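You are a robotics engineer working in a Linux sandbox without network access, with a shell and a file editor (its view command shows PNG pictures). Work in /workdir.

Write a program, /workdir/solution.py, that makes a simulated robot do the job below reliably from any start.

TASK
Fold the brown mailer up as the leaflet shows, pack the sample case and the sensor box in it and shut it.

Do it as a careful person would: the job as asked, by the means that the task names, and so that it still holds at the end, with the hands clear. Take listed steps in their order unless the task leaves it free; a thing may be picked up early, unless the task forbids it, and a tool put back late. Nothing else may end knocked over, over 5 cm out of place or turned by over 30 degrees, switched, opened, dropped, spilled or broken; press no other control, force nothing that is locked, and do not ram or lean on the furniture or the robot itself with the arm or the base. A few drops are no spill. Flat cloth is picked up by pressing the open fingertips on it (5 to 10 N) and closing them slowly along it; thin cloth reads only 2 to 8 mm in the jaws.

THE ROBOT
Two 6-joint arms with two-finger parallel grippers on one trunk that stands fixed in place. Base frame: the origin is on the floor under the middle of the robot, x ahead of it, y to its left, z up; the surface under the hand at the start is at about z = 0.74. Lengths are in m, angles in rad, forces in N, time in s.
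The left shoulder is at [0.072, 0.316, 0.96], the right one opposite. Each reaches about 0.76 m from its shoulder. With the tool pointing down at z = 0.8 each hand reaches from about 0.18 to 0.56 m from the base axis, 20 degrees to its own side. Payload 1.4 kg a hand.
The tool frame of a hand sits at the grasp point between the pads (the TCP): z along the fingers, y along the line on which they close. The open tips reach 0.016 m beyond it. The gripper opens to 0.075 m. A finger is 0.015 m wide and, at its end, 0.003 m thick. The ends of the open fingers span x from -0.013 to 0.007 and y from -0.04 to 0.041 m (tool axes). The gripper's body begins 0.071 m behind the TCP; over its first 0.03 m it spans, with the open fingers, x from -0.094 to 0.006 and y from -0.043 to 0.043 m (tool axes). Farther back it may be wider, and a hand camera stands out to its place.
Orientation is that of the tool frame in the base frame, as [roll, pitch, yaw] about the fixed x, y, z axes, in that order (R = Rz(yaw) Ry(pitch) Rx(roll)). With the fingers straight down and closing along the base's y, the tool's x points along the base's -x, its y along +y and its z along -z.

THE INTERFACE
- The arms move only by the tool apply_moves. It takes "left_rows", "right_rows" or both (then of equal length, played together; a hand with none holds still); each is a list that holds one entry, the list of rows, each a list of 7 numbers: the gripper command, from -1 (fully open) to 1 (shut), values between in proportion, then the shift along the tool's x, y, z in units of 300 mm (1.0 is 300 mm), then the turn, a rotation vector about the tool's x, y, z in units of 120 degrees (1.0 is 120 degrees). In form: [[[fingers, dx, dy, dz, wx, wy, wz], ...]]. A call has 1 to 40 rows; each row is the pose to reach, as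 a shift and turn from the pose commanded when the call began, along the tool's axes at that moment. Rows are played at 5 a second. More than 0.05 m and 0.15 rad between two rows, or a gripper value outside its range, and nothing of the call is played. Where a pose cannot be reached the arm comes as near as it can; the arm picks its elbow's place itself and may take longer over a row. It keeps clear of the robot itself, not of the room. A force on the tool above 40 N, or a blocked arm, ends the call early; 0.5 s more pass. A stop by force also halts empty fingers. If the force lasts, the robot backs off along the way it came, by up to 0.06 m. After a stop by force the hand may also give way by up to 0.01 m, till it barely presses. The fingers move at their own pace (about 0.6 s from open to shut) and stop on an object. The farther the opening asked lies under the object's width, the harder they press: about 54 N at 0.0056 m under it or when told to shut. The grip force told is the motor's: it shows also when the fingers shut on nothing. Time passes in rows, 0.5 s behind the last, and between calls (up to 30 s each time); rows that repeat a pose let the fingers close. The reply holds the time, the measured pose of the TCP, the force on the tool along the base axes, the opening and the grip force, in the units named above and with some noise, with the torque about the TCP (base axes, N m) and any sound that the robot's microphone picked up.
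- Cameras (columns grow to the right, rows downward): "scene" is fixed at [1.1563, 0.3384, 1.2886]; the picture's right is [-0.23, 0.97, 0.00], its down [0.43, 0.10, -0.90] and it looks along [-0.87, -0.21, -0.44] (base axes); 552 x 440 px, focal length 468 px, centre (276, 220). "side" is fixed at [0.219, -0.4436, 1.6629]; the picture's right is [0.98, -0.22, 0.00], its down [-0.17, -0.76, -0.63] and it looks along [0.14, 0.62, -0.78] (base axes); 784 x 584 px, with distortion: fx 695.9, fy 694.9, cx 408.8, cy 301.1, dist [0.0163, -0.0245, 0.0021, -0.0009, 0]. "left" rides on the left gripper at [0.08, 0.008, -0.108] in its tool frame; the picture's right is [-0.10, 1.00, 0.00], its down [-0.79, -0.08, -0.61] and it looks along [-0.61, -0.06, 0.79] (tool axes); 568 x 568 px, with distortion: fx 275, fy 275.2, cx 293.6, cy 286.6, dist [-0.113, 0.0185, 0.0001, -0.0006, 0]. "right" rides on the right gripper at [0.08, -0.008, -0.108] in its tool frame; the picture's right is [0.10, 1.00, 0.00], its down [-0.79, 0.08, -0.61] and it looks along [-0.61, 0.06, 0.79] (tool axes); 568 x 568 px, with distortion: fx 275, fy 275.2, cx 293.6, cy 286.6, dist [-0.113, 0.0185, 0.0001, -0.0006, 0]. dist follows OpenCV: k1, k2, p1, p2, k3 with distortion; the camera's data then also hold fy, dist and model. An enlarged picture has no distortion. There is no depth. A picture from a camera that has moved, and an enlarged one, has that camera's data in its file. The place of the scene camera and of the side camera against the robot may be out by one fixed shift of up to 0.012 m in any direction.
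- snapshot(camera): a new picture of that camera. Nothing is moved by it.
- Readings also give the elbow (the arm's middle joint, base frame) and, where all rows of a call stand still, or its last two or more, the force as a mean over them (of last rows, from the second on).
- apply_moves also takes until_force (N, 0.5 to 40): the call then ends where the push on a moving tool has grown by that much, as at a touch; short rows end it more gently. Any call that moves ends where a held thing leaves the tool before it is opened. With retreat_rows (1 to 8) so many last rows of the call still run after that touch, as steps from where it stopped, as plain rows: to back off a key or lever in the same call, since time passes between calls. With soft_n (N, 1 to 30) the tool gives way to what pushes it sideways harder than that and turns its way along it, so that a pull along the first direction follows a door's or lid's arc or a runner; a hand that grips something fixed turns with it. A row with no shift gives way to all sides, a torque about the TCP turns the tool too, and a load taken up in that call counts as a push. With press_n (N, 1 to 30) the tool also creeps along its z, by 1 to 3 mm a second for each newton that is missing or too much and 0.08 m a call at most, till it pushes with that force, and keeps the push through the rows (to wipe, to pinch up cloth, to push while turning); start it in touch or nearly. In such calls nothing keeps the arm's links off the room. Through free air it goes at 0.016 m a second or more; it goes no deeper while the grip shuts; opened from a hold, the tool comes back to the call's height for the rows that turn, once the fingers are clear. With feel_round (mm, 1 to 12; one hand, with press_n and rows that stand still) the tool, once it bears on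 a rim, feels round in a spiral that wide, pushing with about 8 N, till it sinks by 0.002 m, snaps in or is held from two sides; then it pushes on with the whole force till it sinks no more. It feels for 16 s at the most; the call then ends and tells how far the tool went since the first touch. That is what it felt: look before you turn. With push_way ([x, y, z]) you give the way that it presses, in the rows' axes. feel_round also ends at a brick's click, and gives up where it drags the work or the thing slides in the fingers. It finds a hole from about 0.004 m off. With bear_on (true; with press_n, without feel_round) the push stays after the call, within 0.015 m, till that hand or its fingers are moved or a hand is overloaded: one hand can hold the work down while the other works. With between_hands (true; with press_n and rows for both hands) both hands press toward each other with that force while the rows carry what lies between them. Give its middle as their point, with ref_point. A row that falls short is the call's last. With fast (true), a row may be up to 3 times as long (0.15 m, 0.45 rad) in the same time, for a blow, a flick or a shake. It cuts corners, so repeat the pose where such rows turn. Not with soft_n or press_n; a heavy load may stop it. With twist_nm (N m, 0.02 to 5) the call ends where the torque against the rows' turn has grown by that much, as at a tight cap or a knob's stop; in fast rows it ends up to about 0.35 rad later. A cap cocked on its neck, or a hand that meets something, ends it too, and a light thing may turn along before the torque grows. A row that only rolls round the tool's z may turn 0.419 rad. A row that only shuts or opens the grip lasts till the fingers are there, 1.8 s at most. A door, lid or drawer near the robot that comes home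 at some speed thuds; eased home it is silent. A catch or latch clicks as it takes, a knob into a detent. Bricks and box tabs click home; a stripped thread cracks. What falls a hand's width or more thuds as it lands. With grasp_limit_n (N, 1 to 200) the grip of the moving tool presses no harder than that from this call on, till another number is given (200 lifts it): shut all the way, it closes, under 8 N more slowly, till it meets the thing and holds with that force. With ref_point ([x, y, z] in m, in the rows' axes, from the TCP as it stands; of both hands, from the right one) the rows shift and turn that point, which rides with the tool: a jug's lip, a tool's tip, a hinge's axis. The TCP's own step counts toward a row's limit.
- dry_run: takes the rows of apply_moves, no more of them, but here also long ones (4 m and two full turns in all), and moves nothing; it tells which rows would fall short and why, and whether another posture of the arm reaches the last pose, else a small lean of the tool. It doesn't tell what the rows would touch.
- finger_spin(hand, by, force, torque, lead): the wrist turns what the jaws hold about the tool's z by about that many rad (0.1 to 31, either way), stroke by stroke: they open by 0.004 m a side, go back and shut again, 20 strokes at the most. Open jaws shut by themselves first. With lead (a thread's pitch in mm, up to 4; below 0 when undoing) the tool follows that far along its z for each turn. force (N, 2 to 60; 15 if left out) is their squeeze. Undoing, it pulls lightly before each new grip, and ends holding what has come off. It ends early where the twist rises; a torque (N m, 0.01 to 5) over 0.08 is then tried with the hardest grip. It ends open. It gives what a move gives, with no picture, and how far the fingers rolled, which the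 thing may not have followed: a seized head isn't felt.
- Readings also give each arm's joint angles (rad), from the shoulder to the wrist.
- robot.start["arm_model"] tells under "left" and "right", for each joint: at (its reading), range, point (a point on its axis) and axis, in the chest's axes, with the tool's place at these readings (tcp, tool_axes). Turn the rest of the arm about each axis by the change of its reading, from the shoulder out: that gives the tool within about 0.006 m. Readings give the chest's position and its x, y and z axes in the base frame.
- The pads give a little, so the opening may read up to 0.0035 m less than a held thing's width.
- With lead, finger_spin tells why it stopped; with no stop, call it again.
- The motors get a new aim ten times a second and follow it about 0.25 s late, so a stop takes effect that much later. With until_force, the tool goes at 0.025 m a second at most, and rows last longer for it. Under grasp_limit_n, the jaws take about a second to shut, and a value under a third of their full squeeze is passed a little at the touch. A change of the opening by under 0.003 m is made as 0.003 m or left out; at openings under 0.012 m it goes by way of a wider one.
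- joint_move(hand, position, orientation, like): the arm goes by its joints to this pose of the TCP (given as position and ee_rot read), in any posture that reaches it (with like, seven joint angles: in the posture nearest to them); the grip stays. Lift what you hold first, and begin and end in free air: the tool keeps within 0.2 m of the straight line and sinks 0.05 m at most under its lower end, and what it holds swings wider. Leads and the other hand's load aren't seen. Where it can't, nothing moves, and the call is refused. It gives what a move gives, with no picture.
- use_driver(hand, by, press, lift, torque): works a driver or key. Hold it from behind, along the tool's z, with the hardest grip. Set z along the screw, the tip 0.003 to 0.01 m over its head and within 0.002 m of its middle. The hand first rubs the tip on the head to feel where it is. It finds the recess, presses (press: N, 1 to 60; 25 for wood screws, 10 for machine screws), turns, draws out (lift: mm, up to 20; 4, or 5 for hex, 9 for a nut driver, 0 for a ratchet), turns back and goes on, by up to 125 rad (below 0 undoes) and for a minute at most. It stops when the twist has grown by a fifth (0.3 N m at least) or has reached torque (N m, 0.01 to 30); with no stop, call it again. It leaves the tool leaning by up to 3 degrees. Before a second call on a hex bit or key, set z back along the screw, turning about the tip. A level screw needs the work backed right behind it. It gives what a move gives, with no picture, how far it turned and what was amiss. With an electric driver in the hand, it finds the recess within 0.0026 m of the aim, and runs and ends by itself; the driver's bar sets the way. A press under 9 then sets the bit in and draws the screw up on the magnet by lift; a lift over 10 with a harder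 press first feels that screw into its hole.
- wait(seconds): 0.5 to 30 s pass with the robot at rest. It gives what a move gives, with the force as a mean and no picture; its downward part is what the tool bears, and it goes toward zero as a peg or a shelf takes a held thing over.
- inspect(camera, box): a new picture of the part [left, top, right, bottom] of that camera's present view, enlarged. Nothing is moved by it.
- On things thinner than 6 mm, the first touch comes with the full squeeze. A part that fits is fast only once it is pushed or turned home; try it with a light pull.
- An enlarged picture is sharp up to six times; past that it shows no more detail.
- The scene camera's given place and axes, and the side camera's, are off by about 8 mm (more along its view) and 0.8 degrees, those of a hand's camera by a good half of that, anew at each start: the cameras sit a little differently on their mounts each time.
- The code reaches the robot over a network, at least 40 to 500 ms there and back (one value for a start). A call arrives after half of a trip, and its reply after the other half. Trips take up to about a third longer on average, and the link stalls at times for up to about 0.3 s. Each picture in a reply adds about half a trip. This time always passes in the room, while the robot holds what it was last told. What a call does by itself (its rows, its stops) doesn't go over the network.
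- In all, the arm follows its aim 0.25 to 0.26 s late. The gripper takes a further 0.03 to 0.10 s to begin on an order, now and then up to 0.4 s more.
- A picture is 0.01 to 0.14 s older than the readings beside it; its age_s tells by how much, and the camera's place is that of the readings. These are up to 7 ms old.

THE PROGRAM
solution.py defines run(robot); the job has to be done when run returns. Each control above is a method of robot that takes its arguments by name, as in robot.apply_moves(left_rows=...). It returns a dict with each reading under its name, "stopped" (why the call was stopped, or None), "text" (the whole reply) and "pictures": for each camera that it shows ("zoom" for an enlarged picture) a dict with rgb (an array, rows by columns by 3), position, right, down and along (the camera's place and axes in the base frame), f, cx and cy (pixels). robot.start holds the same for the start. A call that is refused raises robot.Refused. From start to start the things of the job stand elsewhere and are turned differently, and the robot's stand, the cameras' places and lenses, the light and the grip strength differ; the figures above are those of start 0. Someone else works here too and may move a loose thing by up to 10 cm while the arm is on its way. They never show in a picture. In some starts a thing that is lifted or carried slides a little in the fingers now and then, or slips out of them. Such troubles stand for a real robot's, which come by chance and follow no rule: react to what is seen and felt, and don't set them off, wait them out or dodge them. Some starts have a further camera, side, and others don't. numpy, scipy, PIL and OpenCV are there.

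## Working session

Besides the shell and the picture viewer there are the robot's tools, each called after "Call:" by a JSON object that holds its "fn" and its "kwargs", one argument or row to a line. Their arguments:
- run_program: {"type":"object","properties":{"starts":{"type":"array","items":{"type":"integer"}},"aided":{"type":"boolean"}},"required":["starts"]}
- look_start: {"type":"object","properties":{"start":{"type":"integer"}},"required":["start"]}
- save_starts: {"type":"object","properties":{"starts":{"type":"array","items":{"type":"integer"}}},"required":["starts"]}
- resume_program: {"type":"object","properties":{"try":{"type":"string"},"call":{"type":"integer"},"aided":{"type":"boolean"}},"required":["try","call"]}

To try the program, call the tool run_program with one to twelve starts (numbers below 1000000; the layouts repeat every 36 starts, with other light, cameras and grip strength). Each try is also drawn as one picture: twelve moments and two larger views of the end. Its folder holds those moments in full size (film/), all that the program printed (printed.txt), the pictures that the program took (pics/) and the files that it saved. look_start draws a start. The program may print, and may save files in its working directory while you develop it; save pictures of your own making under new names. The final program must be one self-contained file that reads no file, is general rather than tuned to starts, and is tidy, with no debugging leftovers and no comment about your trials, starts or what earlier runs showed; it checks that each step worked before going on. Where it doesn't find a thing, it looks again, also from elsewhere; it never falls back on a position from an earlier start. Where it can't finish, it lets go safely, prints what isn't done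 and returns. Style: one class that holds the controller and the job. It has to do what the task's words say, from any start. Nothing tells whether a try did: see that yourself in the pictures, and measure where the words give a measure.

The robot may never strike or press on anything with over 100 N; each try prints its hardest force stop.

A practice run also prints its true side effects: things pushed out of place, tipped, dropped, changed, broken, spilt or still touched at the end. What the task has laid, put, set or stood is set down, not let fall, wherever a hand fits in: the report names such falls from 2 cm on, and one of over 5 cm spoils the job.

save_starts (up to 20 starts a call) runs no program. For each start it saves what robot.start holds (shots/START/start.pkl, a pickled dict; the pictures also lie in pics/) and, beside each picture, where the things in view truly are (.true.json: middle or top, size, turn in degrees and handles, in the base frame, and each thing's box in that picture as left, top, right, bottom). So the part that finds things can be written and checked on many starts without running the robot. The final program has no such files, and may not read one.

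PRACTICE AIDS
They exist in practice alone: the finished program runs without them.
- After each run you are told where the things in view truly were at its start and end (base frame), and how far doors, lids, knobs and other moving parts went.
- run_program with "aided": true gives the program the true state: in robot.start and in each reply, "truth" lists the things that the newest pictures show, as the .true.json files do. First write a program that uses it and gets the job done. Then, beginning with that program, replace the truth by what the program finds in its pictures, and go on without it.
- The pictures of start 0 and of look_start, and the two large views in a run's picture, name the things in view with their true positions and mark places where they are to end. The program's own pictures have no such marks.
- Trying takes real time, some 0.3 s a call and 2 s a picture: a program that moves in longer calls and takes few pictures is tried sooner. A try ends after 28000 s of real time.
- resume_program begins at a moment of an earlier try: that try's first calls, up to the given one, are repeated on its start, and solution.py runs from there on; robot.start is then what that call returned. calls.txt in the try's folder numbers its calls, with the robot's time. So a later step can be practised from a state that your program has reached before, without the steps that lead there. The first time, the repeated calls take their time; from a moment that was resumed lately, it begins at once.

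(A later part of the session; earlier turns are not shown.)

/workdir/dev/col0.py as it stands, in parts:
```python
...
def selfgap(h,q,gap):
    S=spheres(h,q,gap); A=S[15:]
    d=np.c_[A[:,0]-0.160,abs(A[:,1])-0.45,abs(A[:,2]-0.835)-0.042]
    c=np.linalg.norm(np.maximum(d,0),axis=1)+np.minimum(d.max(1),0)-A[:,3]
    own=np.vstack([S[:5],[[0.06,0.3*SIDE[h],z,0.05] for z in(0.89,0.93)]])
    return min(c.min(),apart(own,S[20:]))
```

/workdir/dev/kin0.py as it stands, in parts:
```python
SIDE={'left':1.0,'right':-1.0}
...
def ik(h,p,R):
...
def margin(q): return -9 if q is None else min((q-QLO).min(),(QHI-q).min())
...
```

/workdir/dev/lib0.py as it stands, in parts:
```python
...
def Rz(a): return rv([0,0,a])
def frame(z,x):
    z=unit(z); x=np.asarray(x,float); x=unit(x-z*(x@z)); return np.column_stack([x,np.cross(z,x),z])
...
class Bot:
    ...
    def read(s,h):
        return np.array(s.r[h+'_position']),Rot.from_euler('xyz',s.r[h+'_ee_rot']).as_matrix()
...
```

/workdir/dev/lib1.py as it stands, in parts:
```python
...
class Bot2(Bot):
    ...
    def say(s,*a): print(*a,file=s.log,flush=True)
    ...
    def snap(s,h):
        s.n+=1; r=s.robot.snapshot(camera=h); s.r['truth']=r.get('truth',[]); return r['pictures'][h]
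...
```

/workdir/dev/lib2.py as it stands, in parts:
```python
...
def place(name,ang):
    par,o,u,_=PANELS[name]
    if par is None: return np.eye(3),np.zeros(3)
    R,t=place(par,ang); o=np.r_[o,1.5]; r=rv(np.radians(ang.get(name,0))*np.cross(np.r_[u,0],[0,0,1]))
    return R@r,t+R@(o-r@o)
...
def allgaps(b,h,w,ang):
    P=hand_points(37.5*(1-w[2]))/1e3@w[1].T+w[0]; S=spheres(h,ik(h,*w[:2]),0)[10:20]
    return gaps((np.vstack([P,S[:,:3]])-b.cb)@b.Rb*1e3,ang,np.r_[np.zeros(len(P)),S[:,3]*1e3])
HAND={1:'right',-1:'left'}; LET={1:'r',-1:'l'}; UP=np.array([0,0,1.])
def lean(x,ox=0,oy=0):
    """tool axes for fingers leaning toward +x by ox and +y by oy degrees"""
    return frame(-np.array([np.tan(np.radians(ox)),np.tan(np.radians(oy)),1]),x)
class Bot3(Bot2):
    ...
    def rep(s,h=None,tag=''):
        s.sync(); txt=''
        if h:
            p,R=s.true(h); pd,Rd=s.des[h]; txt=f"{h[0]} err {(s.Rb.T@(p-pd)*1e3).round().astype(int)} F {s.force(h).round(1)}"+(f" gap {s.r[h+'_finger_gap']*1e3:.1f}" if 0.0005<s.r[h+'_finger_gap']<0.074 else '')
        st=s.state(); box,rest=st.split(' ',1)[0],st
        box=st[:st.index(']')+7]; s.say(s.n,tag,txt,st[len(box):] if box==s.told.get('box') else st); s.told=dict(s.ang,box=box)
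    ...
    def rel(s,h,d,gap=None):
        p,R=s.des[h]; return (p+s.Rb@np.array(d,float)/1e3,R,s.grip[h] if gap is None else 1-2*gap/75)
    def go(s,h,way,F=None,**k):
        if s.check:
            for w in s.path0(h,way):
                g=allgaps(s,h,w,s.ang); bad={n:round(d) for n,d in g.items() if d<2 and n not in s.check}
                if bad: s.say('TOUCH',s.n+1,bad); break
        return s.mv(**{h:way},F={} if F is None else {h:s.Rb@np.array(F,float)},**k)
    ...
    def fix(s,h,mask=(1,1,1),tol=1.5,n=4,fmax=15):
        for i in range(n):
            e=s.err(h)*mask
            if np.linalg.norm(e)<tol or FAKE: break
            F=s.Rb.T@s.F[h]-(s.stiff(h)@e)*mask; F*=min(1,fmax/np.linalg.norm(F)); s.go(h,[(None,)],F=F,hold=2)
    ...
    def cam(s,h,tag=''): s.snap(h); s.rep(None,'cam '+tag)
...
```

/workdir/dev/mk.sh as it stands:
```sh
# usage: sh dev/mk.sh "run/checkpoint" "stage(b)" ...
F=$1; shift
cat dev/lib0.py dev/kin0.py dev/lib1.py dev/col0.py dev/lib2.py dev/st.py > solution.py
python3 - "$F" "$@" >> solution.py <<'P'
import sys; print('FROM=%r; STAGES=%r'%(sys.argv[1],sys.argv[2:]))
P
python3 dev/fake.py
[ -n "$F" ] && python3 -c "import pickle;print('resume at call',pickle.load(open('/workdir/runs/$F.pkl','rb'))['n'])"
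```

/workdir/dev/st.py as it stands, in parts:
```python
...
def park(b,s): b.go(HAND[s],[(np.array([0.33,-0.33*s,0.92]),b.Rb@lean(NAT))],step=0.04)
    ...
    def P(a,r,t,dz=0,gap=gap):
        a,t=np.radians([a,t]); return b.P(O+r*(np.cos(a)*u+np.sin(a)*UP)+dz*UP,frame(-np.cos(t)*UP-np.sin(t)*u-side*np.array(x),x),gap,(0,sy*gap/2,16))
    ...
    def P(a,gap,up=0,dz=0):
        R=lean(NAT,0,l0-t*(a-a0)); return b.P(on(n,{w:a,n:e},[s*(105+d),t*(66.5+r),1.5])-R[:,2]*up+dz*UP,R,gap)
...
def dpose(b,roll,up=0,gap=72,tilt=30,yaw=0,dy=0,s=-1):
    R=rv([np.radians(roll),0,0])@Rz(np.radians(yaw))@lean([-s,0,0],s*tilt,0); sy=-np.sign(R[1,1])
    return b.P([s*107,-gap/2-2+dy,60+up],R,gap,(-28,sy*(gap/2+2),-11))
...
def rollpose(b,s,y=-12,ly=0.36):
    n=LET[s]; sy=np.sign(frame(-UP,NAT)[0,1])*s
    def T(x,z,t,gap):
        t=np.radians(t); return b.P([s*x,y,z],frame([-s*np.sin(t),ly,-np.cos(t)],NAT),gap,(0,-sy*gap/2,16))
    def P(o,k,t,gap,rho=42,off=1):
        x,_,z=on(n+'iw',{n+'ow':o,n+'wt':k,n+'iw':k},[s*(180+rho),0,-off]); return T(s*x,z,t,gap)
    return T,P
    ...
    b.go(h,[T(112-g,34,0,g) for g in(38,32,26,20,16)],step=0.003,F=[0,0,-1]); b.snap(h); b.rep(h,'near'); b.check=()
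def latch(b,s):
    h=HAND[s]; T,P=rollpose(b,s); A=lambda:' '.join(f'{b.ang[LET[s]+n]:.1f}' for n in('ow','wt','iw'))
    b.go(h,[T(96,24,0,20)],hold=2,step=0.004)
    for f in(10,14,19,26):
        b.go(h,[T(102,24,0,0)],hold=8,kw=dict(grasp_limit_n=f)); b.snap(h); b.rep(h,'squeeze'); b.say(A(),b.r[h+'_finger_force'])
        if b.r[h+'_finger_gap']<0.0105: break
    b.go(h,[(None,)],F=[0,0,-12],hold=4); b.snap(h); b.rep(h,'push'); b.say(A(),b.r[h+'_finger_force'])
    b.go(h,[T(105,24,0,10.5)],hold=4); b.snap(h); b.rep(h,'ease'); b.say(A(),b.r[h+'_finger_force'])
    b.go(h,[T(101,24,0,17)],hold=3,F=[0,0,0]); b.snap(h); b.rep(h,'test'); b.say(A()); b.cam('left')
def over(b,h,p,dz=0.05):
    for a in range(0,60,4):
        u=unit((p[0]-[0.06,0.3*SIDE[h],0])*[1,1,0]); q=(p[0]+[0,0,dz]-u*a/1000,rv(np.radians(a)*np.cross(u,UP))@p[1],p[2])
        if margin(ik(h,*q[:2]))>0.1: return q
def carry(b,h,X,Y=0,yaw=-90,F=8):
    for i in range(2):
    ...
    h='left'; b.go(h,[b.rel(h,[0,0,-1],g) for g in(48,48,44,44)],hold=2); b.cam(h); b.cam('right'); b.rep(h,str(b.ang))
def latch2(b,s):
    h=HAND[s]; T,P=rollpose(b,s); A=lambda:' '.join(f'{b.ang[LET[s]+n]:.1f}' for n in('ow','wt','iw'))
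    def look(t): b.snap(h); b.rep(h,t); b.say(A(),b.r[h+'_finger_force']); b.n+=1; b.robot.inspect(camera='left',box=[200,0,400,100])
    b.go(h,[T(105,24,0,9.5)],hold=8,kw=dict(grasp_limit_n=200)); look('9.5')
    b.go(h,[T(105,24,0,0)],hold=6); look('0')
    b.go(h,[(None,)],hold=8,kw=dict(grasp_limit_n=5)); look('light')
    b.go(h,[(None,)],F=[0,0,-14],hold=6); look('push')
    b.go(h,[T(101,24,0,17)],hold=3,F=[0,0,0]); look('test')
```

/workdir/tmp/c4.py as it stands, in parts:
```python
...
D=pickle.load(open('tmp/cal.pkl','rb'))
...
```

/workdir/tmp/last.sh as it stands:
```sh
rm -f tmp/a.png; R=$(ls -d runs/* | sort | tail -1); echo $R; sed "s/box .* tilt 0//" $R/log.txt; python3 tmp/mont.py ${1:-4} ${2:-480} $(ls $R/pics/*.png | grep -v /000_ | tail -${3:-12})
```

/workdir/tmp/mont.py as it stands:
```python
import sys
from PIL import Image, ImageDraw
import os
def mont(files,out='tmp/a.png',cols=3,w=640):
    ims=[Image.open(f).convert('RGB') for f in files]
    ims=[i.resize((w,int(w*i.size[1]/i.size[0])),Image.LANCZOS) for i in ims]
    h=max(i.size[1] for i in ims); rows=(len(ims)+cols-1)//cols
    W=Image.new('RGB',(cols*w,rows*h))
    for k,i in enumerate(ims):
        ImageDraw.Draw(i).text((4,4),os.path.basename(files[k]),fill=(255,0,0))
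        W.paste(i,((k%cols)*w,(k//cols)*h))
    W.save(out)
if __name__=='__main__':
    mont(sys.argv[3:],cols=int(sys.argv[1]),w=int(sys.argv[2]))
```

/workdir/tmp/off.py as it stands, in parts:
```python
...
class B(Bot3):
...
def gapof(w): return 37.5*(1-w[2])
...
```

View /workdir/tmp/a.png

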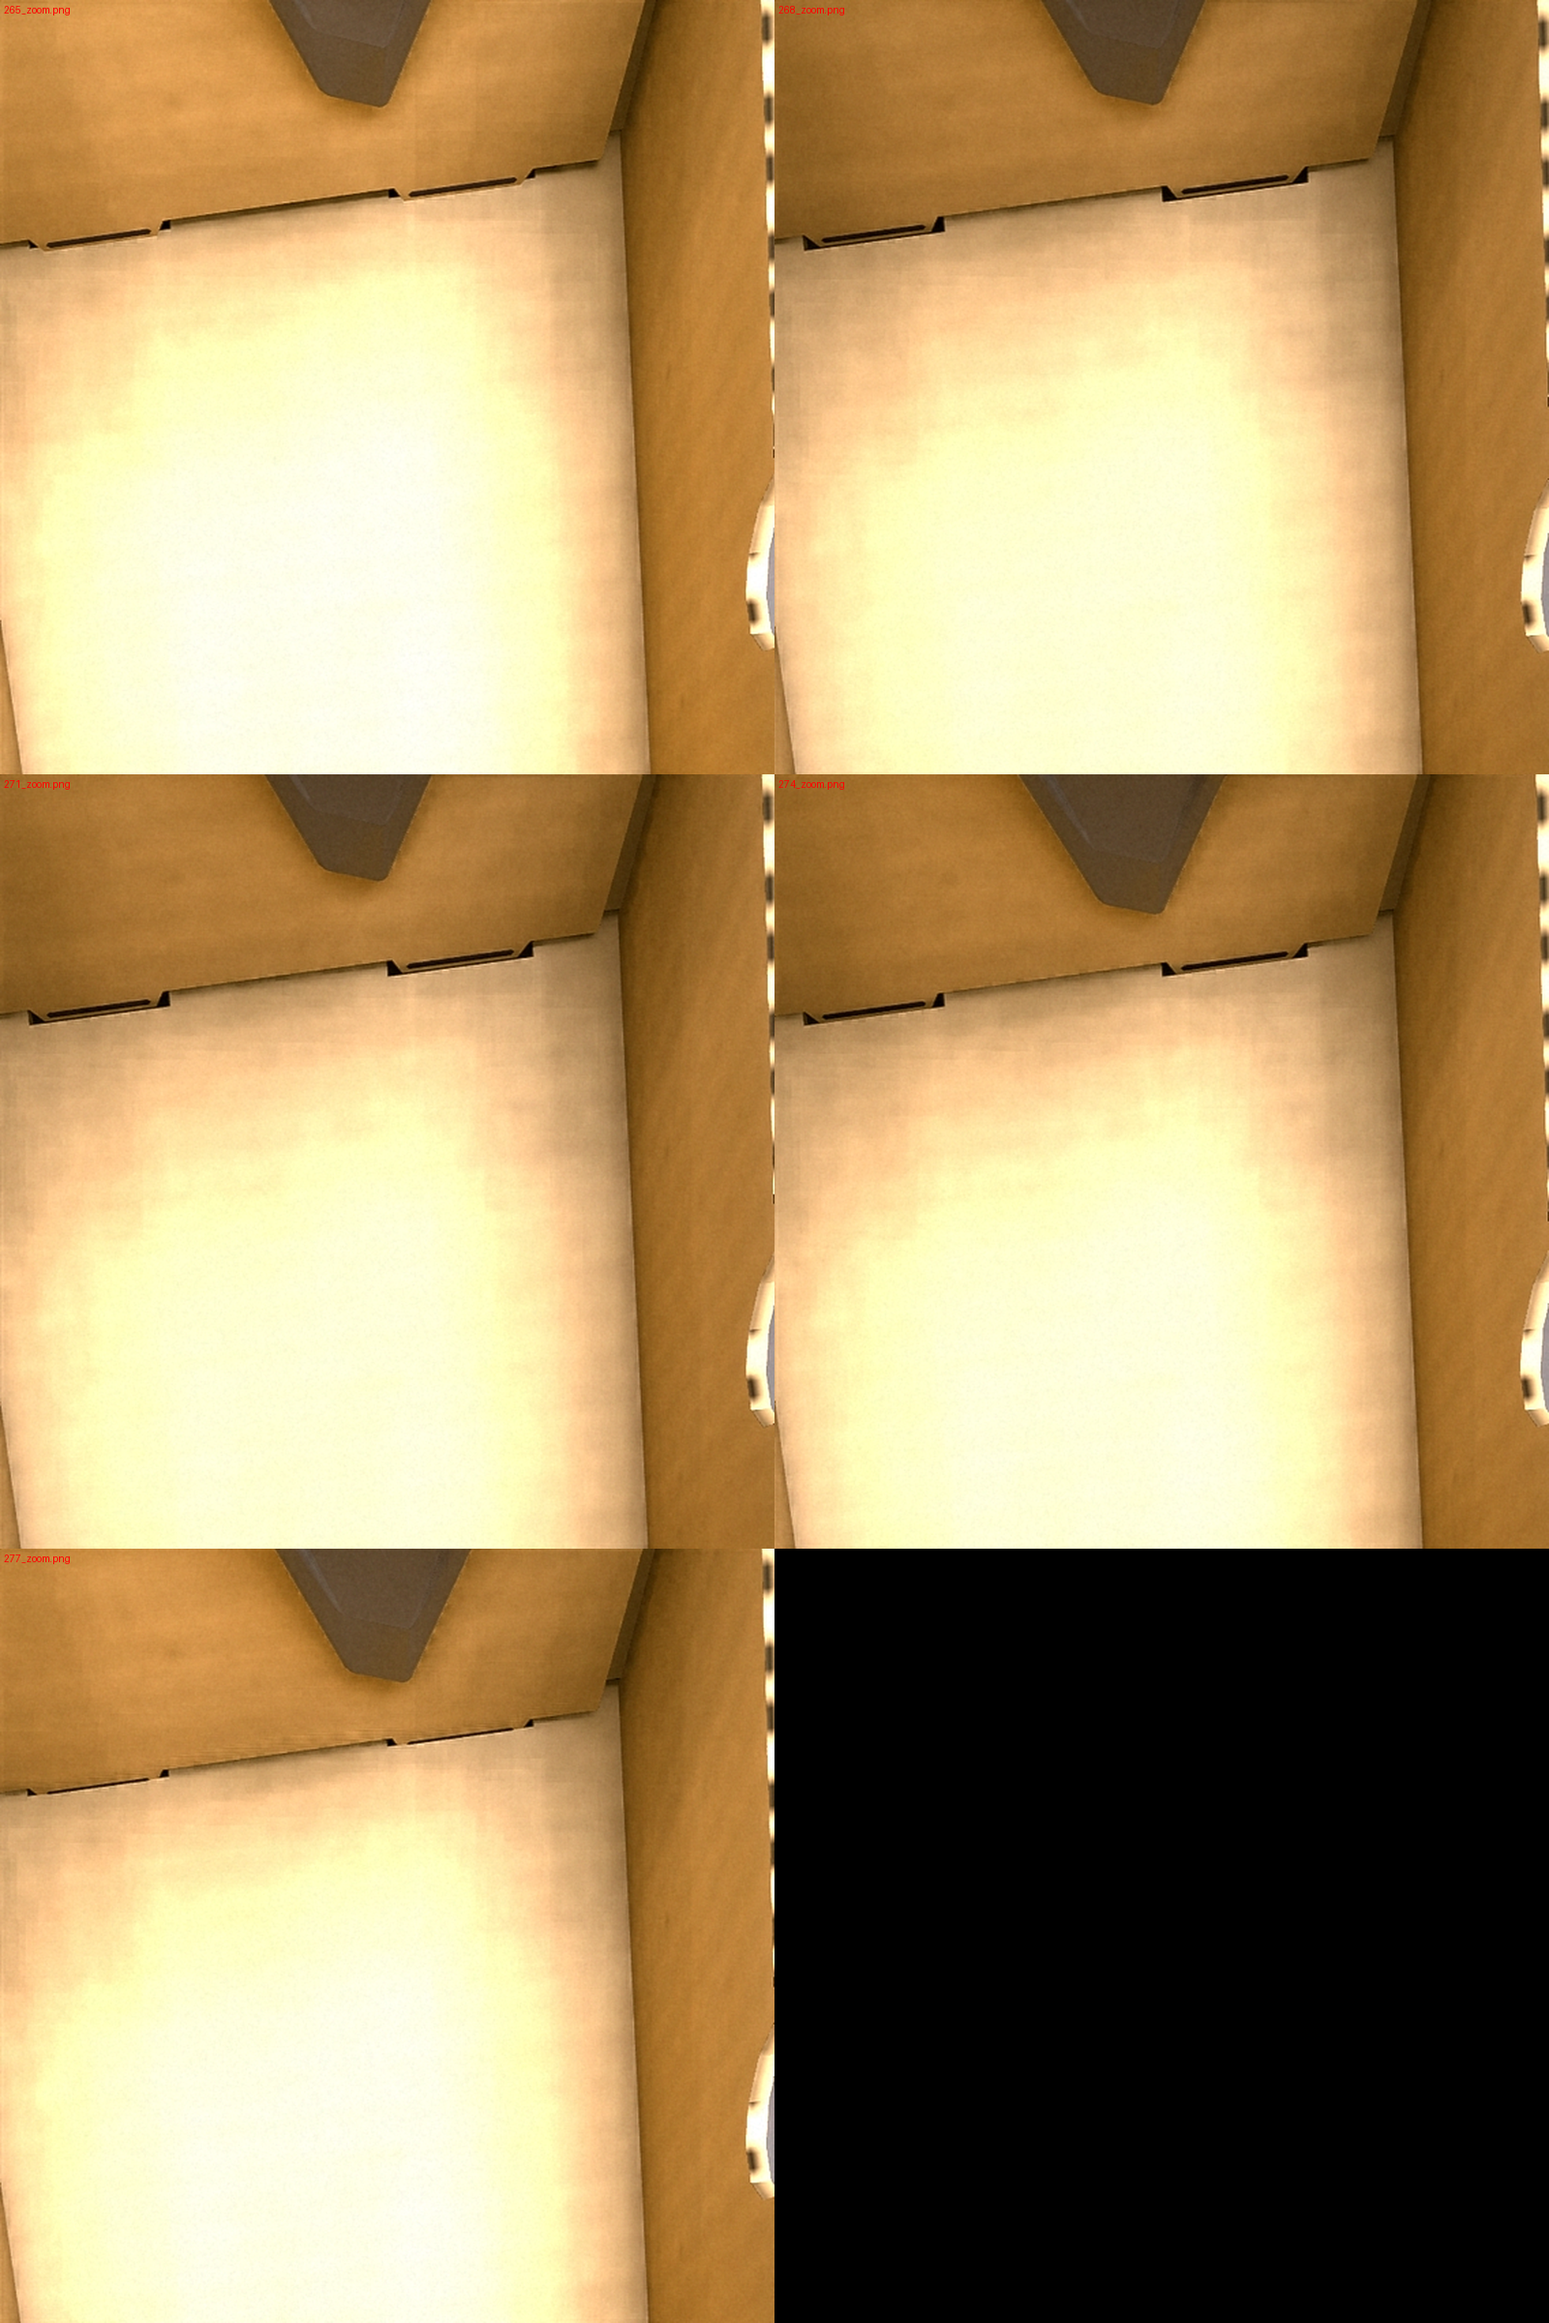

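```bash
cd /workdir; python3 - <<'E'
s=open('dev/st.py').read()
a=s.index("def latch(b,s)"); e=s.index('def over')
s=s[:a]+'''def latch(b,s):
    h=HAND[s]; T,P=rollpose(b,s); A=lambda:' '.join(f'{b.ang[LET[s]+n]:.1f}' for n in('ow','wt','iw'))
    def look(t): b.snap(h); b.rep(h,t); b.say(A(),b.r[h+'_finger_force'])
    b.go(h,[T(101,27,0,14)],hold=2,step=0.004); b.go(h,[T(105,27,0,9.5)],hold=6); look('9.5')
    b.go(h,[T(105,27,0,0)],hold=5); look('0')
    b.go(h,[(None,)],hold=6,kw=dict(grasp_limit_n=5)); b.go(h,[(None,)],F=[0,0,-14],hold=6); look('push')
    b.go(h,[T(101,24,0,17)],hold=3,F=[0,0,0],kw=dict(grasp_limit_n=200)); look('test')
def unroll(b,s):
    h=HAND[s]; T,P=rollpose(b,s); b.go(h,[T(90,24,0,30)],hold=2); b.go(h,[T(90,100,0,30)]); b.cam(h)
def seat(b,s,F=22):
    h=HAND[s]; b.go(h,[dpose(b,0,60,s=s,gap=64),dpose(b,0,20,s=s,gap=64)],step=0.025); b.go(h,[dpose(b,0,6,s=s,gap=64)],step=0.005); b.go(h,[(None,)],F=[0,0,-F],hold=4); b.cam(h); b.rep(h,'seat')
def letgo(b,s):
    h=HAND[s]; b.go(h,[(None,)],F=[0,0,0],hold=3); b.go(h,[b.rel(h,[0,-10,50]),b.rel(h,[40*s,-20,100])]); b.cam(h)
'''+s[e:]
s=s[:s.index('def latch2')]
open('dev/st.py','w').write(s)
E
sh dev/mk.sh "044_start14/latch21" "unroll(b,1)" "seat(b,1)" "letgo(b,-1)" "roll(b,-1)" "latch(b,-1)" "unroll(b,-1)" "seat(b,-1)"
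```

```text
== unroll(b,1)
== seat(b,1)
== letgo(b,-1)
== roll(b,-1)
TOUCH 246 {'flap': 2}
TOUCH 248 {'flap': -2}
== latch(b,-1)
== unroll(b,-1)
== seat(b,-1)

resume at call 229
```

Call:
{"fn": "resume_program", "kwargs": {
  "try": "044_start14",
  "call": 229,
  "aided": true
}}

```text
start 14: the program ran to its end; ended at 489 s after 37 calls; force stops 0; side effects: mailer right roll is still touched; mailer left roll is still touched; picture: runs/045_start14/film.png
truly, at the start (base frame, m): brown mailer middle [0.366, 0.078, 0.741], turned -94.0 degrees; sample case middle [0.484, 0.337, 0.749], turned -36.0 degrees; brown mailer inside top [0.37, 0.078, 0.743], turned -94.0 degrees; sensor box middle [0.458, -0.275, 0.75], turned -55.0 degrees; brown mailer right wall top middle [0.352, -0.098, 0.741], turned to 0.0 degrees (shut 90.0, open 0.0); brown mailer right outer wall middle [0.355, -0.062, 0.741], turned to 0.0 degrees (shut 90.0, open 0.0); brown mailer right inner wall middle [0.349, -0.133, 0.741], turned to 0.0 degrees (shut 90.0, open 0.0); brown mailer right front ear middle [0.258, -0.049, 0.741], turned to -0.0 degrees (shut 90.0, open 0.0); brown mailer right back ear middle [0.453, -0.063, 0.741], turned to 0.0 degrees (shut 90.0, open 0.0); brown mailer front wall middle [0.267, 0.086, 0.741], turned to 0.0 degrees (shut 90.0, open 0.0); brown mailer back wall middle [0.465, 0.071, 0.741], turned to -0.0 degrees (shut 90.0, open 0.0); brown mailer right lid wing middle [0.554, -0.058, 0.741], turned to 0.0 degrees (shut 90.0, open 0.0); brown mailer left inner wall middle [0.382, 0.29, 0.741], turned to 0.0 degrees (shut 90.0, open 0.0); brown mailer lid middle [0.562, 0.063, 0.741], turned to -0.0 degrees (shut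 90.0, open 0.0); brown mailer left front ear middle [0.278, 0.22, 0.741], turned to -0.0 degrees (shut 90.0, open 0.0); brown mailer left wall top middle [0.379, 0.255, 0.741], turned to 0.0 degrees (shut 90.0, open 0.0)
truly, at the end (base frame, m): brown mailer middle [0.362, 0.0, 0.741], turned -93.0 degrees; sample case middle [0.397, 0.453, 0.749], turned 1.0 degrees; brown mailer inside top [0.366, 0.0, 0.743], turned -93.0 degrees; sensor box middle [0.356, -0.441, 0.75], turned 1.0 degrees; brown mailer left wall top middle [0.366, 0.104, 0.806], turned to 94.2 degrees (shut 90.0, open 0.0); brown mailer right wall top middle [0.357, -0.105, 0.806], turned to 94.9 degrees (shut 90.0, open 0.0); brown mailer left inner wall middle [0.366, 0.102, 0.774], turned to 86.2 degrees (shut 90.0, open 0.0); brown mailer right inner wall middle [0.357, -0.102, 0.774], turned to 85.4 degrees (shut 90.0, open 0.0); brown mailer left outer wall middle [0.367, 0.108, 0.774], turned to 90.4 degrees (shut 90.0, open 0.0); brown mailer right outer wall middle [0.357, -0.108, 0.774], turned to 89.6 degrees (shut 90.0, open 0.0); brown mailer left front ear middle [0.33, 0.107, 0.773], turned to 90.0 degrees (shut 90.0, open 0.0); brown mailer right front ear middle [0.32, -0.103, 0.773], turned to 89.6 degrees (shut 90.0, open 0.0); brown mailer right back ear middle [0.394, -0.107, 0.773], turned to 89.6 degrees (shut 90.0, open 0.0); brown mailer left back ear middle [0.403, 0.103, 0.773], turned to 90.0 degrees (shut 90.0, open 0.0); brown mailer right lid wing middle [0.427, -0.124, 0.873], turned to -1.4 degrees (shut 90.0, open 0.0); brown mailer left lid wing middle [0.438, 0.118, 0.873], turned to -1.5 degrees (shut 90.0, open 0.0)
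truly, parts that move: brown mailer right wall top turns from 90 (shut) to 0 (open) degrees: 0 at the start, 0 to 94.9 on the way, 94.9 at the end; brown mailer right outer wall turns from 90 (shut) to 0 (open) degrees: 0 at the start, 0 to 90.4 on the way, 89.6 at the end; brown mailer right inner wall turns from 90 (shut) to 0 (open) degrees: 0 at the start, 0 to 108.9 on the way, 85.4 at the end; brown mailer right front ear turns from 90 (shut) to 0 (open) degrees: -0 at the start, -0 to 90 on the way, 89.6 at the end; brown mailer right back ear turns from 90 (shut) to 0 (open) degrees: 0 at the start, 0 to 89.9 on the way, 89.6 at the end; brown mailer front wall turns from 90 (shut) to 0 (open) degrees: 0 at the start, 0 to 89.9 on the way, 89.4 at the end; brown mailer back wall turns from 90 (shut) to 0 (open) degrees: -0 at the start, -0 to 91.2 on the way, 89.3 at the end; brown mailer right lid wing turns from 90 (shut) to 0 (open) degrees: 0 at the start, -1.4 to 1.2 on the way, -1.4 at the end
```

```bash
cd /workdir; sh tmp/last.sh 4 380 16
```

```text
runs/045_start14
== unroll(b,1)
232 cam    
CHECKPOINT unroll1 232
== seat(b,1)
236 cam    riw=86 rwt=94 rlw=-1
236 seat r err [ 2 -6 -4] F [ -0.5  -0.1 -21.5] gap 64.2  
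CHECKPOINT seat1 236
== letgo(b,-1)
239 cam    
CHECKPOINT letgo-1 239
== roll(b,-1)
243 upright l err [-7  0 -4] F [ 1.6  0.  -1.7] gap 45.1  liw=22 lfe=90 lwt=18 low=90 lbe=90
245 level l err [-4 -1 -3] F [ 1.3 -0.1 -1.9] gap 48.0  lwt=72
247 down l err [ 2 -2 -1] F [-0.4  0.2 -2.7] gap 42.2  liw=37 lwt=100
249 near l err [ 4 -1  0] F [-0.9  0.1  0.5] gap 18.5 box [362.   0.] -93.0 tilt 1 liw=79 lwt=86
CHECKPOINT roll-1 249
== latch(b,-1)
252 9.5 l err [ 8 -2  3] F [-1.4  0.7 -1.1] gap 14.1  liw=99 lwt=73
90.1 73.2 98.7 50.0
254 0 l err [ 0 -2  2] F [ 0.1  0.7 -2.1] gap 8.6  liw=109 lwt=71
90.1 71.4 108.7 54.5
   > heard: click, click
257 push l err [ 0 -4 -9] F [-0.8 -0.6 -8.9] gap 9.5  liw=99 lwt=81
90.0 81.1 99.3 6.8
259 test l err [  1 -12 -17] F [-1.6 -0.3  6.7] gap 17.6  
89.7 82.1 98.1 1.0
CHECKPOINT latch-1 259
== unroll(b,-1)
262 cam    
CHECKPOINT unroll-1 262
== seat(b,-1)
266 cam    liw=86 lwt=94 llw=-2
266 seat l err [  2 -10  -3] F [ -0.5   0.3 -20.6] gap 63.1  
CHECKPOINT seat-1 266
```

View /workdir/tmp/a.png

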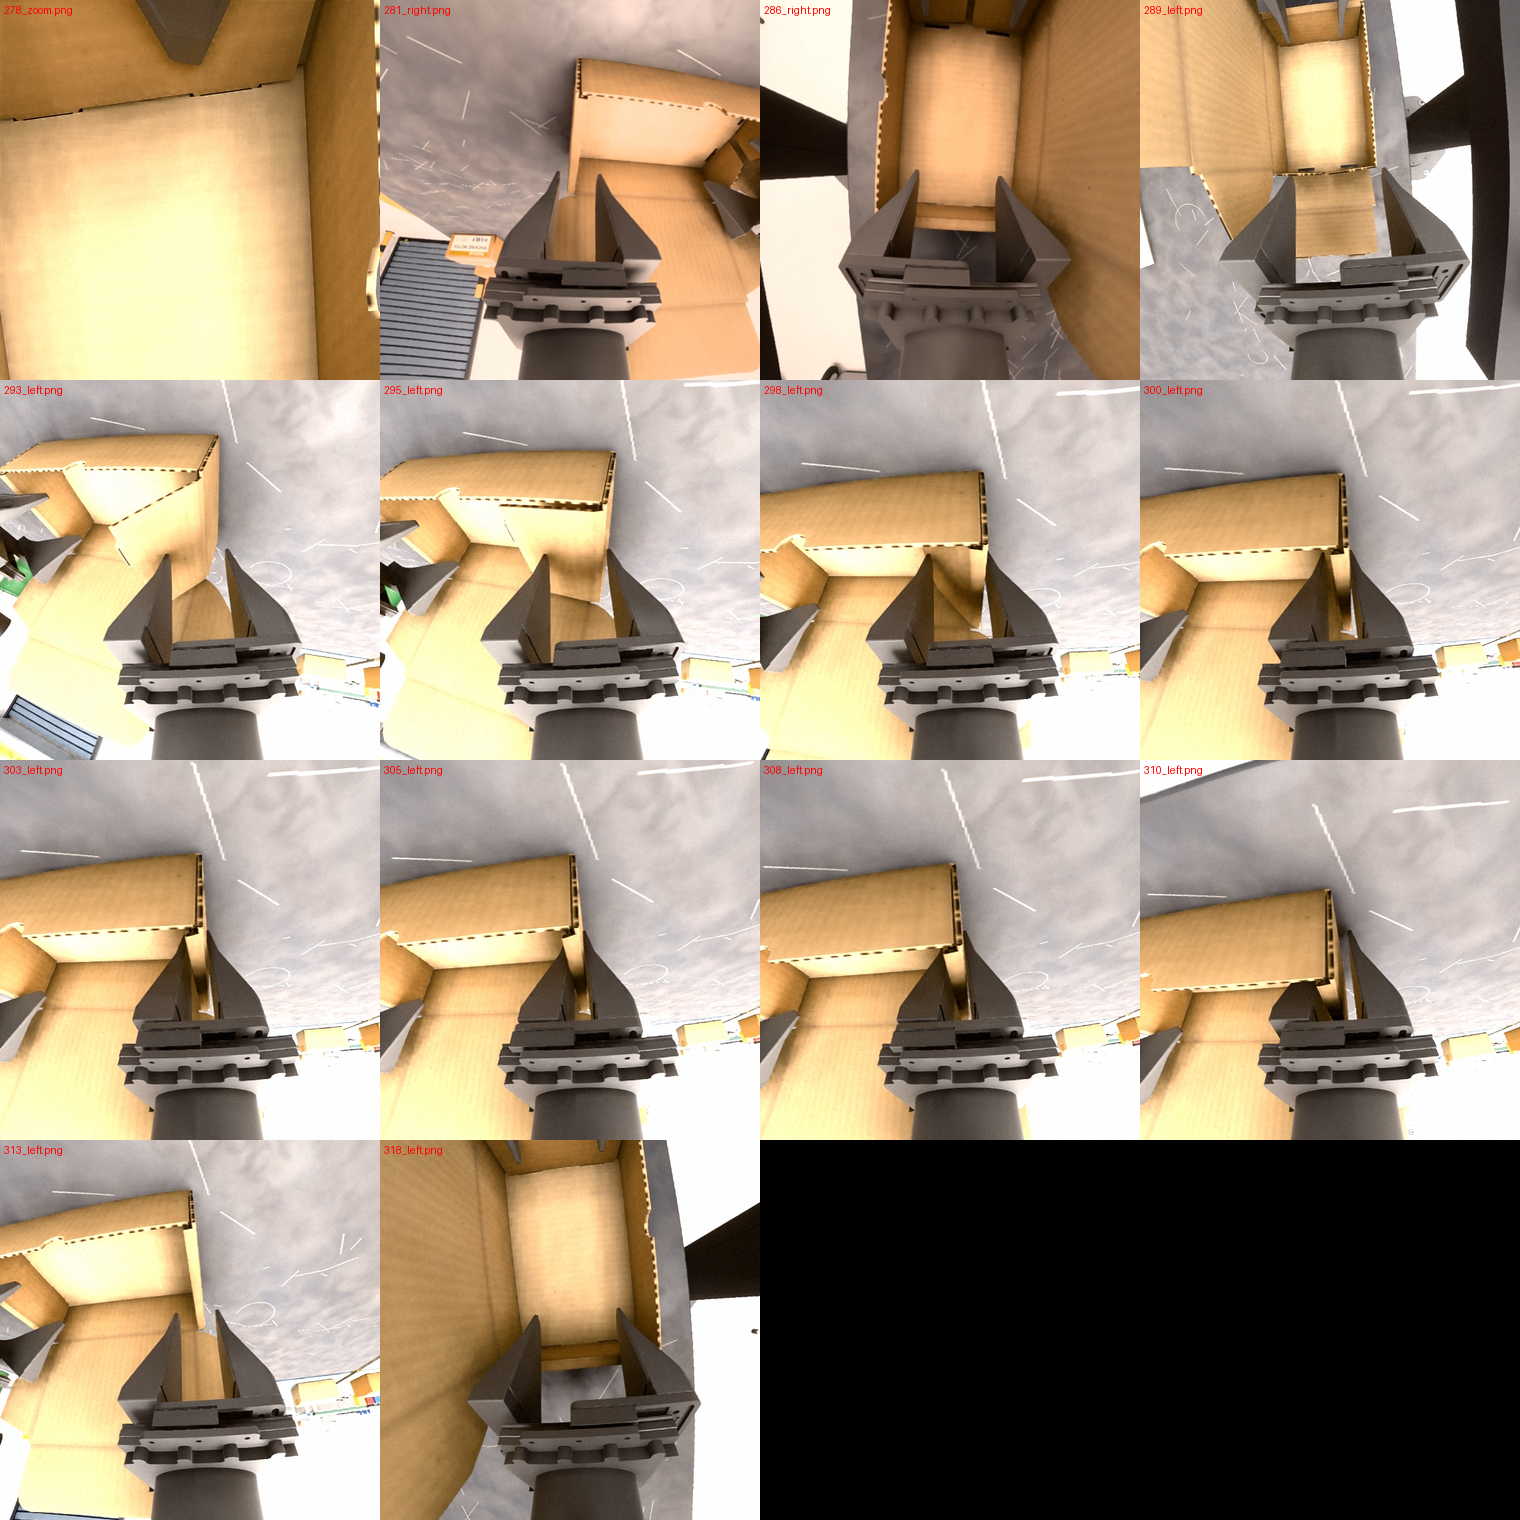

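```bash
cd /workdir; cat >> dev/st.py <<'E'
def pinchpose(b,n,ang,p,beta,flip,gap=0,up=0):
    R,t=place(n,ang); c,s=np.cos(np.radians(beta)),np.sin(np.radians(beta)); z=R@[c,s,0]
    return b.P(R@[p[0],p[1],1.5]+t-up*z,frame(z,flip*R@[-s,c,0]),gap)
TRAY=dict(fw=90,bw=90,lfe=90,lbe=90,rfe=90,rbe=90,low=90,lwt=90,liw=90,row=90,rwt=90,riw=90)
E
cat > tmp/o2.py <<'E'
exec(open('/workdir/tmp/off.py').read())
def score(b,h,items,skip):
    m=9;sg=9;g=(999,'')
    for w,a in items:
        q=ik(h,*w[:2]); m=min(m,margin(q))
        if m<0.02: return None
        sg=min(sg,selfgap(h,q,gapof(w)/1e3)); g=min(g,min((d,n) for n,d in allgaps(b,h,w,a).items() if n not in skip))
    return round(m,2),round(sg*1e3),round(g[0]),g[1]
for X in(0.36,0.42):
  b=B(X); print('X',X)
  for lid in(0,35):
   for beta in(180,195,210,225,240):
    for flip in(1,-1):
        A=lambda f:dict(TRAY,flap=f,lid=lid,rlw=90*(lid>0),llw=90*(lid>0))
        r=score(b,'right',[(pinchpose(b,'flap',A(f),(68,261+33),beta,flip),A(f)) for f in np.linspace(0,125 if lid==0 else 100,6)],['flap'])
        if r: print('flap',lid,beta,flip,r)
  for beta in(180,195,210,225,240,255):
    for flip in(1,-1):
        A=lambda f:dict(TRAY,flap=60,rlw=f)
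        r=score(b,'right',[(pinchpose(b,'rlw',A(f),(127,131+80),beta,flip),A(f)) for f in np.linspace(0,97,5)],['rlw'])
        if r:
            print('wing',beta,flip,r)
            for lean2 in(20,35,50,65):
                a=dict(TRAY,flap=60,rlw=93,lid=52); print('    ',lean2,score(b,'right',[(pinchpose(b,'rlw',a,(127,131+80),270-(lean2-52),flip),a)],['rlw']),end='')
            print()
E
python3 tmp/o2.py
```

```text
X 0.36
wing 195 1 (np.float64(0.23), 65, 13, 'flap')
     20 (np.float64(0.99), 63, -1, 'lid')     35 (np.float64(0.75), 24, -1, 'lid')     50 (np.float64(0.54), 8, -1, 'lid')     65 (np.float64(0.36), 7, -1, 'flap')
wing 210 1 (np.float64(0.46), 59, 0, 'flap')
     20 (np.float64(0.99), 63, -1, 'lid')     35 (np.float64(0.75), 24, -1, 'lid')     50 (np.float64(0.54), 8, -1, 'lid')     65 (np.float64(0.36), 7, -1, 'flap')
wing 225 1 (np.float64(0.74), 76, -1, 'flap')
     20 (np.float64(0.99), 63, -1, 'lid')     35 (np.float64(0.75), 24, -1, 'lid')     50 (np.float64(0.54), 8, -1, 'lid')     65 (np.float64(0.36), 7, -1, 'flap')
wing 240 1 (np.float64(0.63), 111, -1, 'flap')
     20 (np.float64(0.99), 63, -1, 'lid')     35 (np.float64(0.75), 24, -1, 'lid')     50 (np.float64(0.54), 8, -1, 'lid')     65 (np.float64(0.36), 7, -1, 'flap')
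wing 255 1 (np.float64(0.49), 153, -1, 'flap')
     20 (np.float64(0.99), 63, -1, 'lid')     35 (np.float64(0.75), 24, -1, 'lid')     50 (np.float64(0.54), 8, -1, 'lid')     65 (np.float64(0.36), 7, -1, 'flap')
X 0.42
wing 195 1 (np.float64(0.23), 103, 13, 'flap')
     20 (np.float64(0.98), 114, -1, 'lid')     35 (np.float64(0.93), 81, -1, 'lid')     50 (np.float64(0.69), 68, -1, 'lid')     65 (np.float64(0.49), 67, -1, 'flap')
wing 210 1 (np.float64(0.5), 119, 0, 'flap')
     20 (np.float64(0.98), 114, -1, 'lid')     35 (np.float64(0.93), 81, -1, 'lid')     50 (np.float64(0.69), 68, -1, 'lid')     65 (np.float64(0.49), 67, -1, 'flap')
wing 225 1 (np.float64(0.6), 131, -1, 'flap')
     20 (np.float64(0.98), 114, -1, 'lid')     35 (np.float64(0.93), 81, -1, 'lid')     50 (np.float64(0.69), 68, -1, 'lid')     65 (np.float64(0.49), 67, -1, 'flap')
wing 240 1 (np.float64(0.48), 160, -1, 'flap')
     20 (np.float64(0.98), 114, -1, 'lid')     35 (np.float64(0.93), 81, -1, 'lid')     50 (np.float64(0.69), 68, -1, 'lid')     65 (np.float64(0.49), 67, -1, 'flap')
wing 255 1 (np.float64(0.33), 180, -1, 'flap')
     20 (np.float64(0.98), 114, -1, 'lid')     35 (np.float64(0.93), 81, -1, 'lid')     50 (np.float64(0.69), 68, -1, 'lid')     65 (np.float64(0.49), 67, -1, 'flap')
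```

```bash
cd /workdir; cat >> dev/st.py <<'E'
def pack(b,s,p,yaw,w,front,th):
    h=HAND[s]
    def W(z,gap):
        x=Rz(np.radians(yaw))@[1,0,0]; x=x*np.sign(x@([0.06,0.3*SIDE[h],0]-np.r_[p,0])); R=frame(-UP,x); return (np.r_[p,0.74+z/1e3]-0.016*R[:,2],R,1-2*gap/75)
    b.go(h,[W(100,75),W(30,75)],step=0.04); b.go(h,[W(6,75)],step=0.008); b.go(h,[W(6,0)],hold=6,kw=dict(grasp_limit_n=12)); b.rep(h,'grasp')
    R=lean([s,0,0],0,-th); sy=np.sign(R[1,1]); D=lambda z,gap,dy=0:b.P([8*s,front+dy,z],R,gap,(0,-sy*w/2,22))
    b.check=('base',); b.go(h,[W(130,0),D(125,0,-25),D(80,0,-5),D(25,0)],step=0.02); b.fix(h,(1,1,0)); b.go(h,[D(4,0)],step=0.004,F=[0,0,-1]); b.snap(h); b.rep(h,'down')
    b.go(h,[D(4,w+7)],hold=4,F=[0,0,0],kw=dict(grasp_limit_n=200)); b.go(h,[D(50,w+7,-8),D(110,w+7,-25)],step=0.01); b.cam(h); b.check=()
def nudge(b,s,y0,y1):
    h=HAND[s]; R=lean([s,0,0],0,-18); D=lambda y,z:b.P([8*s,y,z],R,0); b.check=('base',)
    b.go(h,[D(y0-10,90),D(y0+5,50),D(y0+12,11)],hold=2,step=0.012); b.go(h,[D(y1+7,11)],step=0.004); b.rep(h,'nudged'); b.go(h,[D(y1+12,40),D(y1-10,130)]); b.cam(h); b.check=()
def packall(b):
    letgo(b,1); letgo(b,-1); park(b,1); pack(b,-1,[0.397,0.453],1,56,-27,11); nudge(b,-1,29,2); park(b,-1); pack(b,1,[0.356,-0.441],1,45,16,20); park(b,1)
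E
sh dev/mk.sh "045_start14/seat-1" "packall(b)"
cat > tmp/o3.py <<'E'
exec(open('/workdir/tmp/o2.py').read().split('for X in')[0])
for X in(0.36,0.40,0.44):
  b=B(X)
  for x in(-50,0,50):
   for beta in range(195,330,15):
    for flip in(1,-1):
        A=lambda f:dict(TRAY,flap=f); best=None
        for f in range(0,131,10):
            r=score(b,'right',[(pinchpose(b,'flap',A(f),(x,261+33),beta,flip),A(f))],['flap'])
            if r is None or r[0]<0.08 or r[1]<15 or r[2]<3: break
            best=f
        if best and best>=70: print(X,x,beta,flip,best,r)
E
python3 tmp/o3.py
```

```text
== packall(b)
TOUCH 280 {'fw': 2}
TOUCH 283 {'flap': 0}
TOUCH 291 {'flap': 1}

resume at call 266
0.36 -50 210 1 80 None
0.36 -50 225 1 80 None
0.36 -50 240 1 80 (np.float64(0.07), 24, 28, 'lid')
0.36 0 210 1 80 None
0.36 0 225 1 80 None
0.36 0 240 1 80 None
0.36 50 195 1 80 None
0.36 50 210 1 80 None
0.36 50 225 1 80 None
0.36 50 225 -1 80 None
0.36 50 240 1 80 None
0.36 50 240 -1 80 None
0.36 50 255 1 80 None
0.4 -50 210 1 80 (np.float64(0.04), 65, 6, 'rlw')
0.4 -50 225 1 80 (np.float64(0.06), 47, 27, 'lid')
0.4 0 210 1 80 None
0.4 0 225 1 80 None
0.4 0 240 1 80 None
0.4 50 195 1 80 None
0.4 50 210 1 80 None
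0.4 50 225 1 80 None
0.4 50 225 -1 80 None
0.4 50 240 1 80 None
0.4 50 240 -1 80 None
0.44 -50 210 1 90 None
0.44 0 210 1 80 (np.float64(0.05), 94, 11, 'rlw')
0.44 0 225 1 80 (np.float64(0.04), 72, 27, 'lid')
0.44 50 195 1 80 (np.float64(0.07), 125, 25, 'lid')
0.44 50 210 1 80 None
0.44 50 225 1 80 None
0.44 50 225 -1 80 (np.float64(0.05), 117, 18, 'rlw')
0.44 50 240 -1 80 None
```

Call:
{"fn": "resume_program", "kwargs": {
  "try": "045_start14",
  "call": 266,
  "aided": true
}}

```text
start 14: the program ran to its end; ended at 573 s after 33 calls; force stops 0; side effects: none; picture: runs/046_start14/film.png
truly, at the start (base frame, m): brown mailer middle [0.366, 0.078, 0.741], turned -94.0 degrees; sample case middle [0.484, 0.337, 0.749], turned -36.0 degrees; brown mailer inside top [0.37, 0.078, 0.743], turned -94.0 degrees; sensor box middle [0.458, -0.275, 0.75], turned -55.0 degrees; brown mailer right wall top middle [0.352, -0.098, 0.741], turned to 0.0 degrees (shut 90.0, open 0.0); brown mailer right outer wall middle [0.355, -0.062, 0.741], turned to 0.0 degrees (shut 90.0, open 0.0); brown mailer right inner wall middle [0.349, -0.133, 0.741], turned to 0.0 degrees (shut 90.0, open 0.0); brown mailer right front ear middle [0.258, -0.049, 0.741], turned to -0.0 degrees (shut 90.0, open 0.0); brown mailer right back ear middle [0.453, -0.063, 0.741], turned to 0.0 degrees (shut 90.0, open 0.0); brown mailer front wall middle [0.267, 0.086, 0.741], turned to 0.0 degrees (shut 90.0, open 0.0); brown mailer back wall middle [0.465, 0.071, 0.741], turned to -0.0 degrees (shut 90.0, open 0.0); brown mailer right lid wing middle [0.554, -0.058, 0.741], turned to 0.0 degrees (shut 90.0, open 0.0); brown mailer left inner wall middle [0.382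, 0.29, 0.741], turned to 0.0 degrees (shut 90.0, open 0.0); brown mailer lid middle [0.562, 0.063, 0.741], turned to -0.0 degrees (shut 90.0, open 0.0); brown mailer left front ear middle [0.278, 0.22, 0.741], turned to -0.0 degrees (shut 90.0, open 0.0); brown mailer left wall top middle [0.379, 0.255, 0.741], turned to 0.0 degrees (shut 90.0, open 0.0)
truly, at the end (base frame, m): brown mailer middle [0.365, 0.002, 0.741], turned -91.0 degrees; sample case middle [0.344, 0.008, 0.752], turned -91.0 degrees; brown mailer inside top [0.369, 0.002, 0.743], turned -91.0 degrees; sensor box middle [0.402, -0.006, 0.753], turned 88.0 degrees; brown mailer right lid wing middle [0.434, -0.12, 0.873], turned to -1.4 degrees (shut 90.0, open 0.0); brown mailer left lid wing middle [0.437, 0.123, 0.873], turned to -1.4 degrees (shut 90.0, open 0.0); brown mailer left wall top middle [0.366, 0.107, 0.806], turned to 93.1 degrees (shut 90.0, open 0.0); brown mailer right wall top middle [0.364, -0.103, 0.806], turned to 93.7 degrees (shut 90.0, open 0.0); brown mailer left outer wall middle [0.366, 0.111, 0.774], turned to 89.6 degrees (shut 90.0, open 0.0); brown mailer left front ear middle [0.33, 0.108, 0.773], turned to 89.6 degrees (shut 90.0, open 0.0); brown mailer right outer wall middle [0.364, -0.106, 0.774], turned to 89.6 degrees (shut 90.0, open 0.0); brown mailer right front ear middle [0.327, -0.102, 0.773], turned to 89.6 degrees (shut 90.0, open 0.0); brown mailer left inner wall middle [0.366, 0.104, 0.774], turned to 86.3 degrees (shut 90.0, open 0.0); brown mailer right inner wall middle [0.364, -0.099, 0.774], turned to 85.6 degrees (shut 90.0, open 0.0); brown mailer right back ear middle [0.401, -0.103, 0.773], turned to 89.6 degrees (shut 90.0, open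 0.0); brown mailer left back ear middle [0.403, 0.107, 0.773], turned to 89.6 degrees (shut 90.0, open 0.0)
truly, parts that move: brown mailer right wall top turns from 90 (shut) to 0 (open) degrees: 0 at the start, 0 to 94.9 on the way, 93.7 at the end; brown mailer right outer wall turns from 90 (shut) to 0 (open) degrees: 0 at the start, 0 to 90.4 on the way, 89.6 at the end; brown mailer right inner wall turns from 90 (shut) to 0 (open) degrees: 0 at the start, 0 to 98.6 on the way, 85.6 at the end; brown mailer right front ear turns from 90 (shut) to 0 (open) degrees: -0 at the start, -0 to 90 on the way, 89.6 at the end; brown mailer right back ear turns from 90 (shut) to 0 (open) degrees: 0 at the start, 0 to 90 on the way, 89.6 at the end; brown mailer front wall turns from 90 (shut) to 0 (open) degrees: 0 at the start, 0 to 89.7 on the way, 89.3 at the end; brown mailer back wall turns from 90 (shut) to 0 (open) degrees: -0 at the start, -0 to 91.2 on the way, 89.2 at the end; brown mailer right lid wing turns from 90 (shut) to 0 (open) degrees: 0 at the start, -1.4 to 1.2 on the way, -1.4 at the end
```

```bash
cd /workdir; sh tmp/last.sh 4 380 7
```

```text
runs/046_start14
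== packall(b)
269 cam    
272 cam   box [362.  -1.] -93.0 
276 grasp l err [ 0 -2 -1] F [-0.1 -0.1 -0.6] gap 55.9  
280 down l err [-2 -3 -2] F [ 0.2  0.5 -1.3] gap 55.9  
TOUCH 281 {'fw': 2}
283 cam   box [359.  -2.] -94.0 
TOUCH 284 {'flap': 1}
285 nudged l err [0 8 2] F [ 0.4 -1.5  1. ]  
287 cam    
291 grasp r err [ 2 -2 -2] F [-0.2 -0.   0.3] gap 44.2  
TOUCH 292 {'flap': 1}
295 down r err [ 0  1 13] F [-0.8  1.5 -3.9] gap 44.2 box [365.   2.] -91.0 
298 cam    
CHECKPOINT packall 299
```

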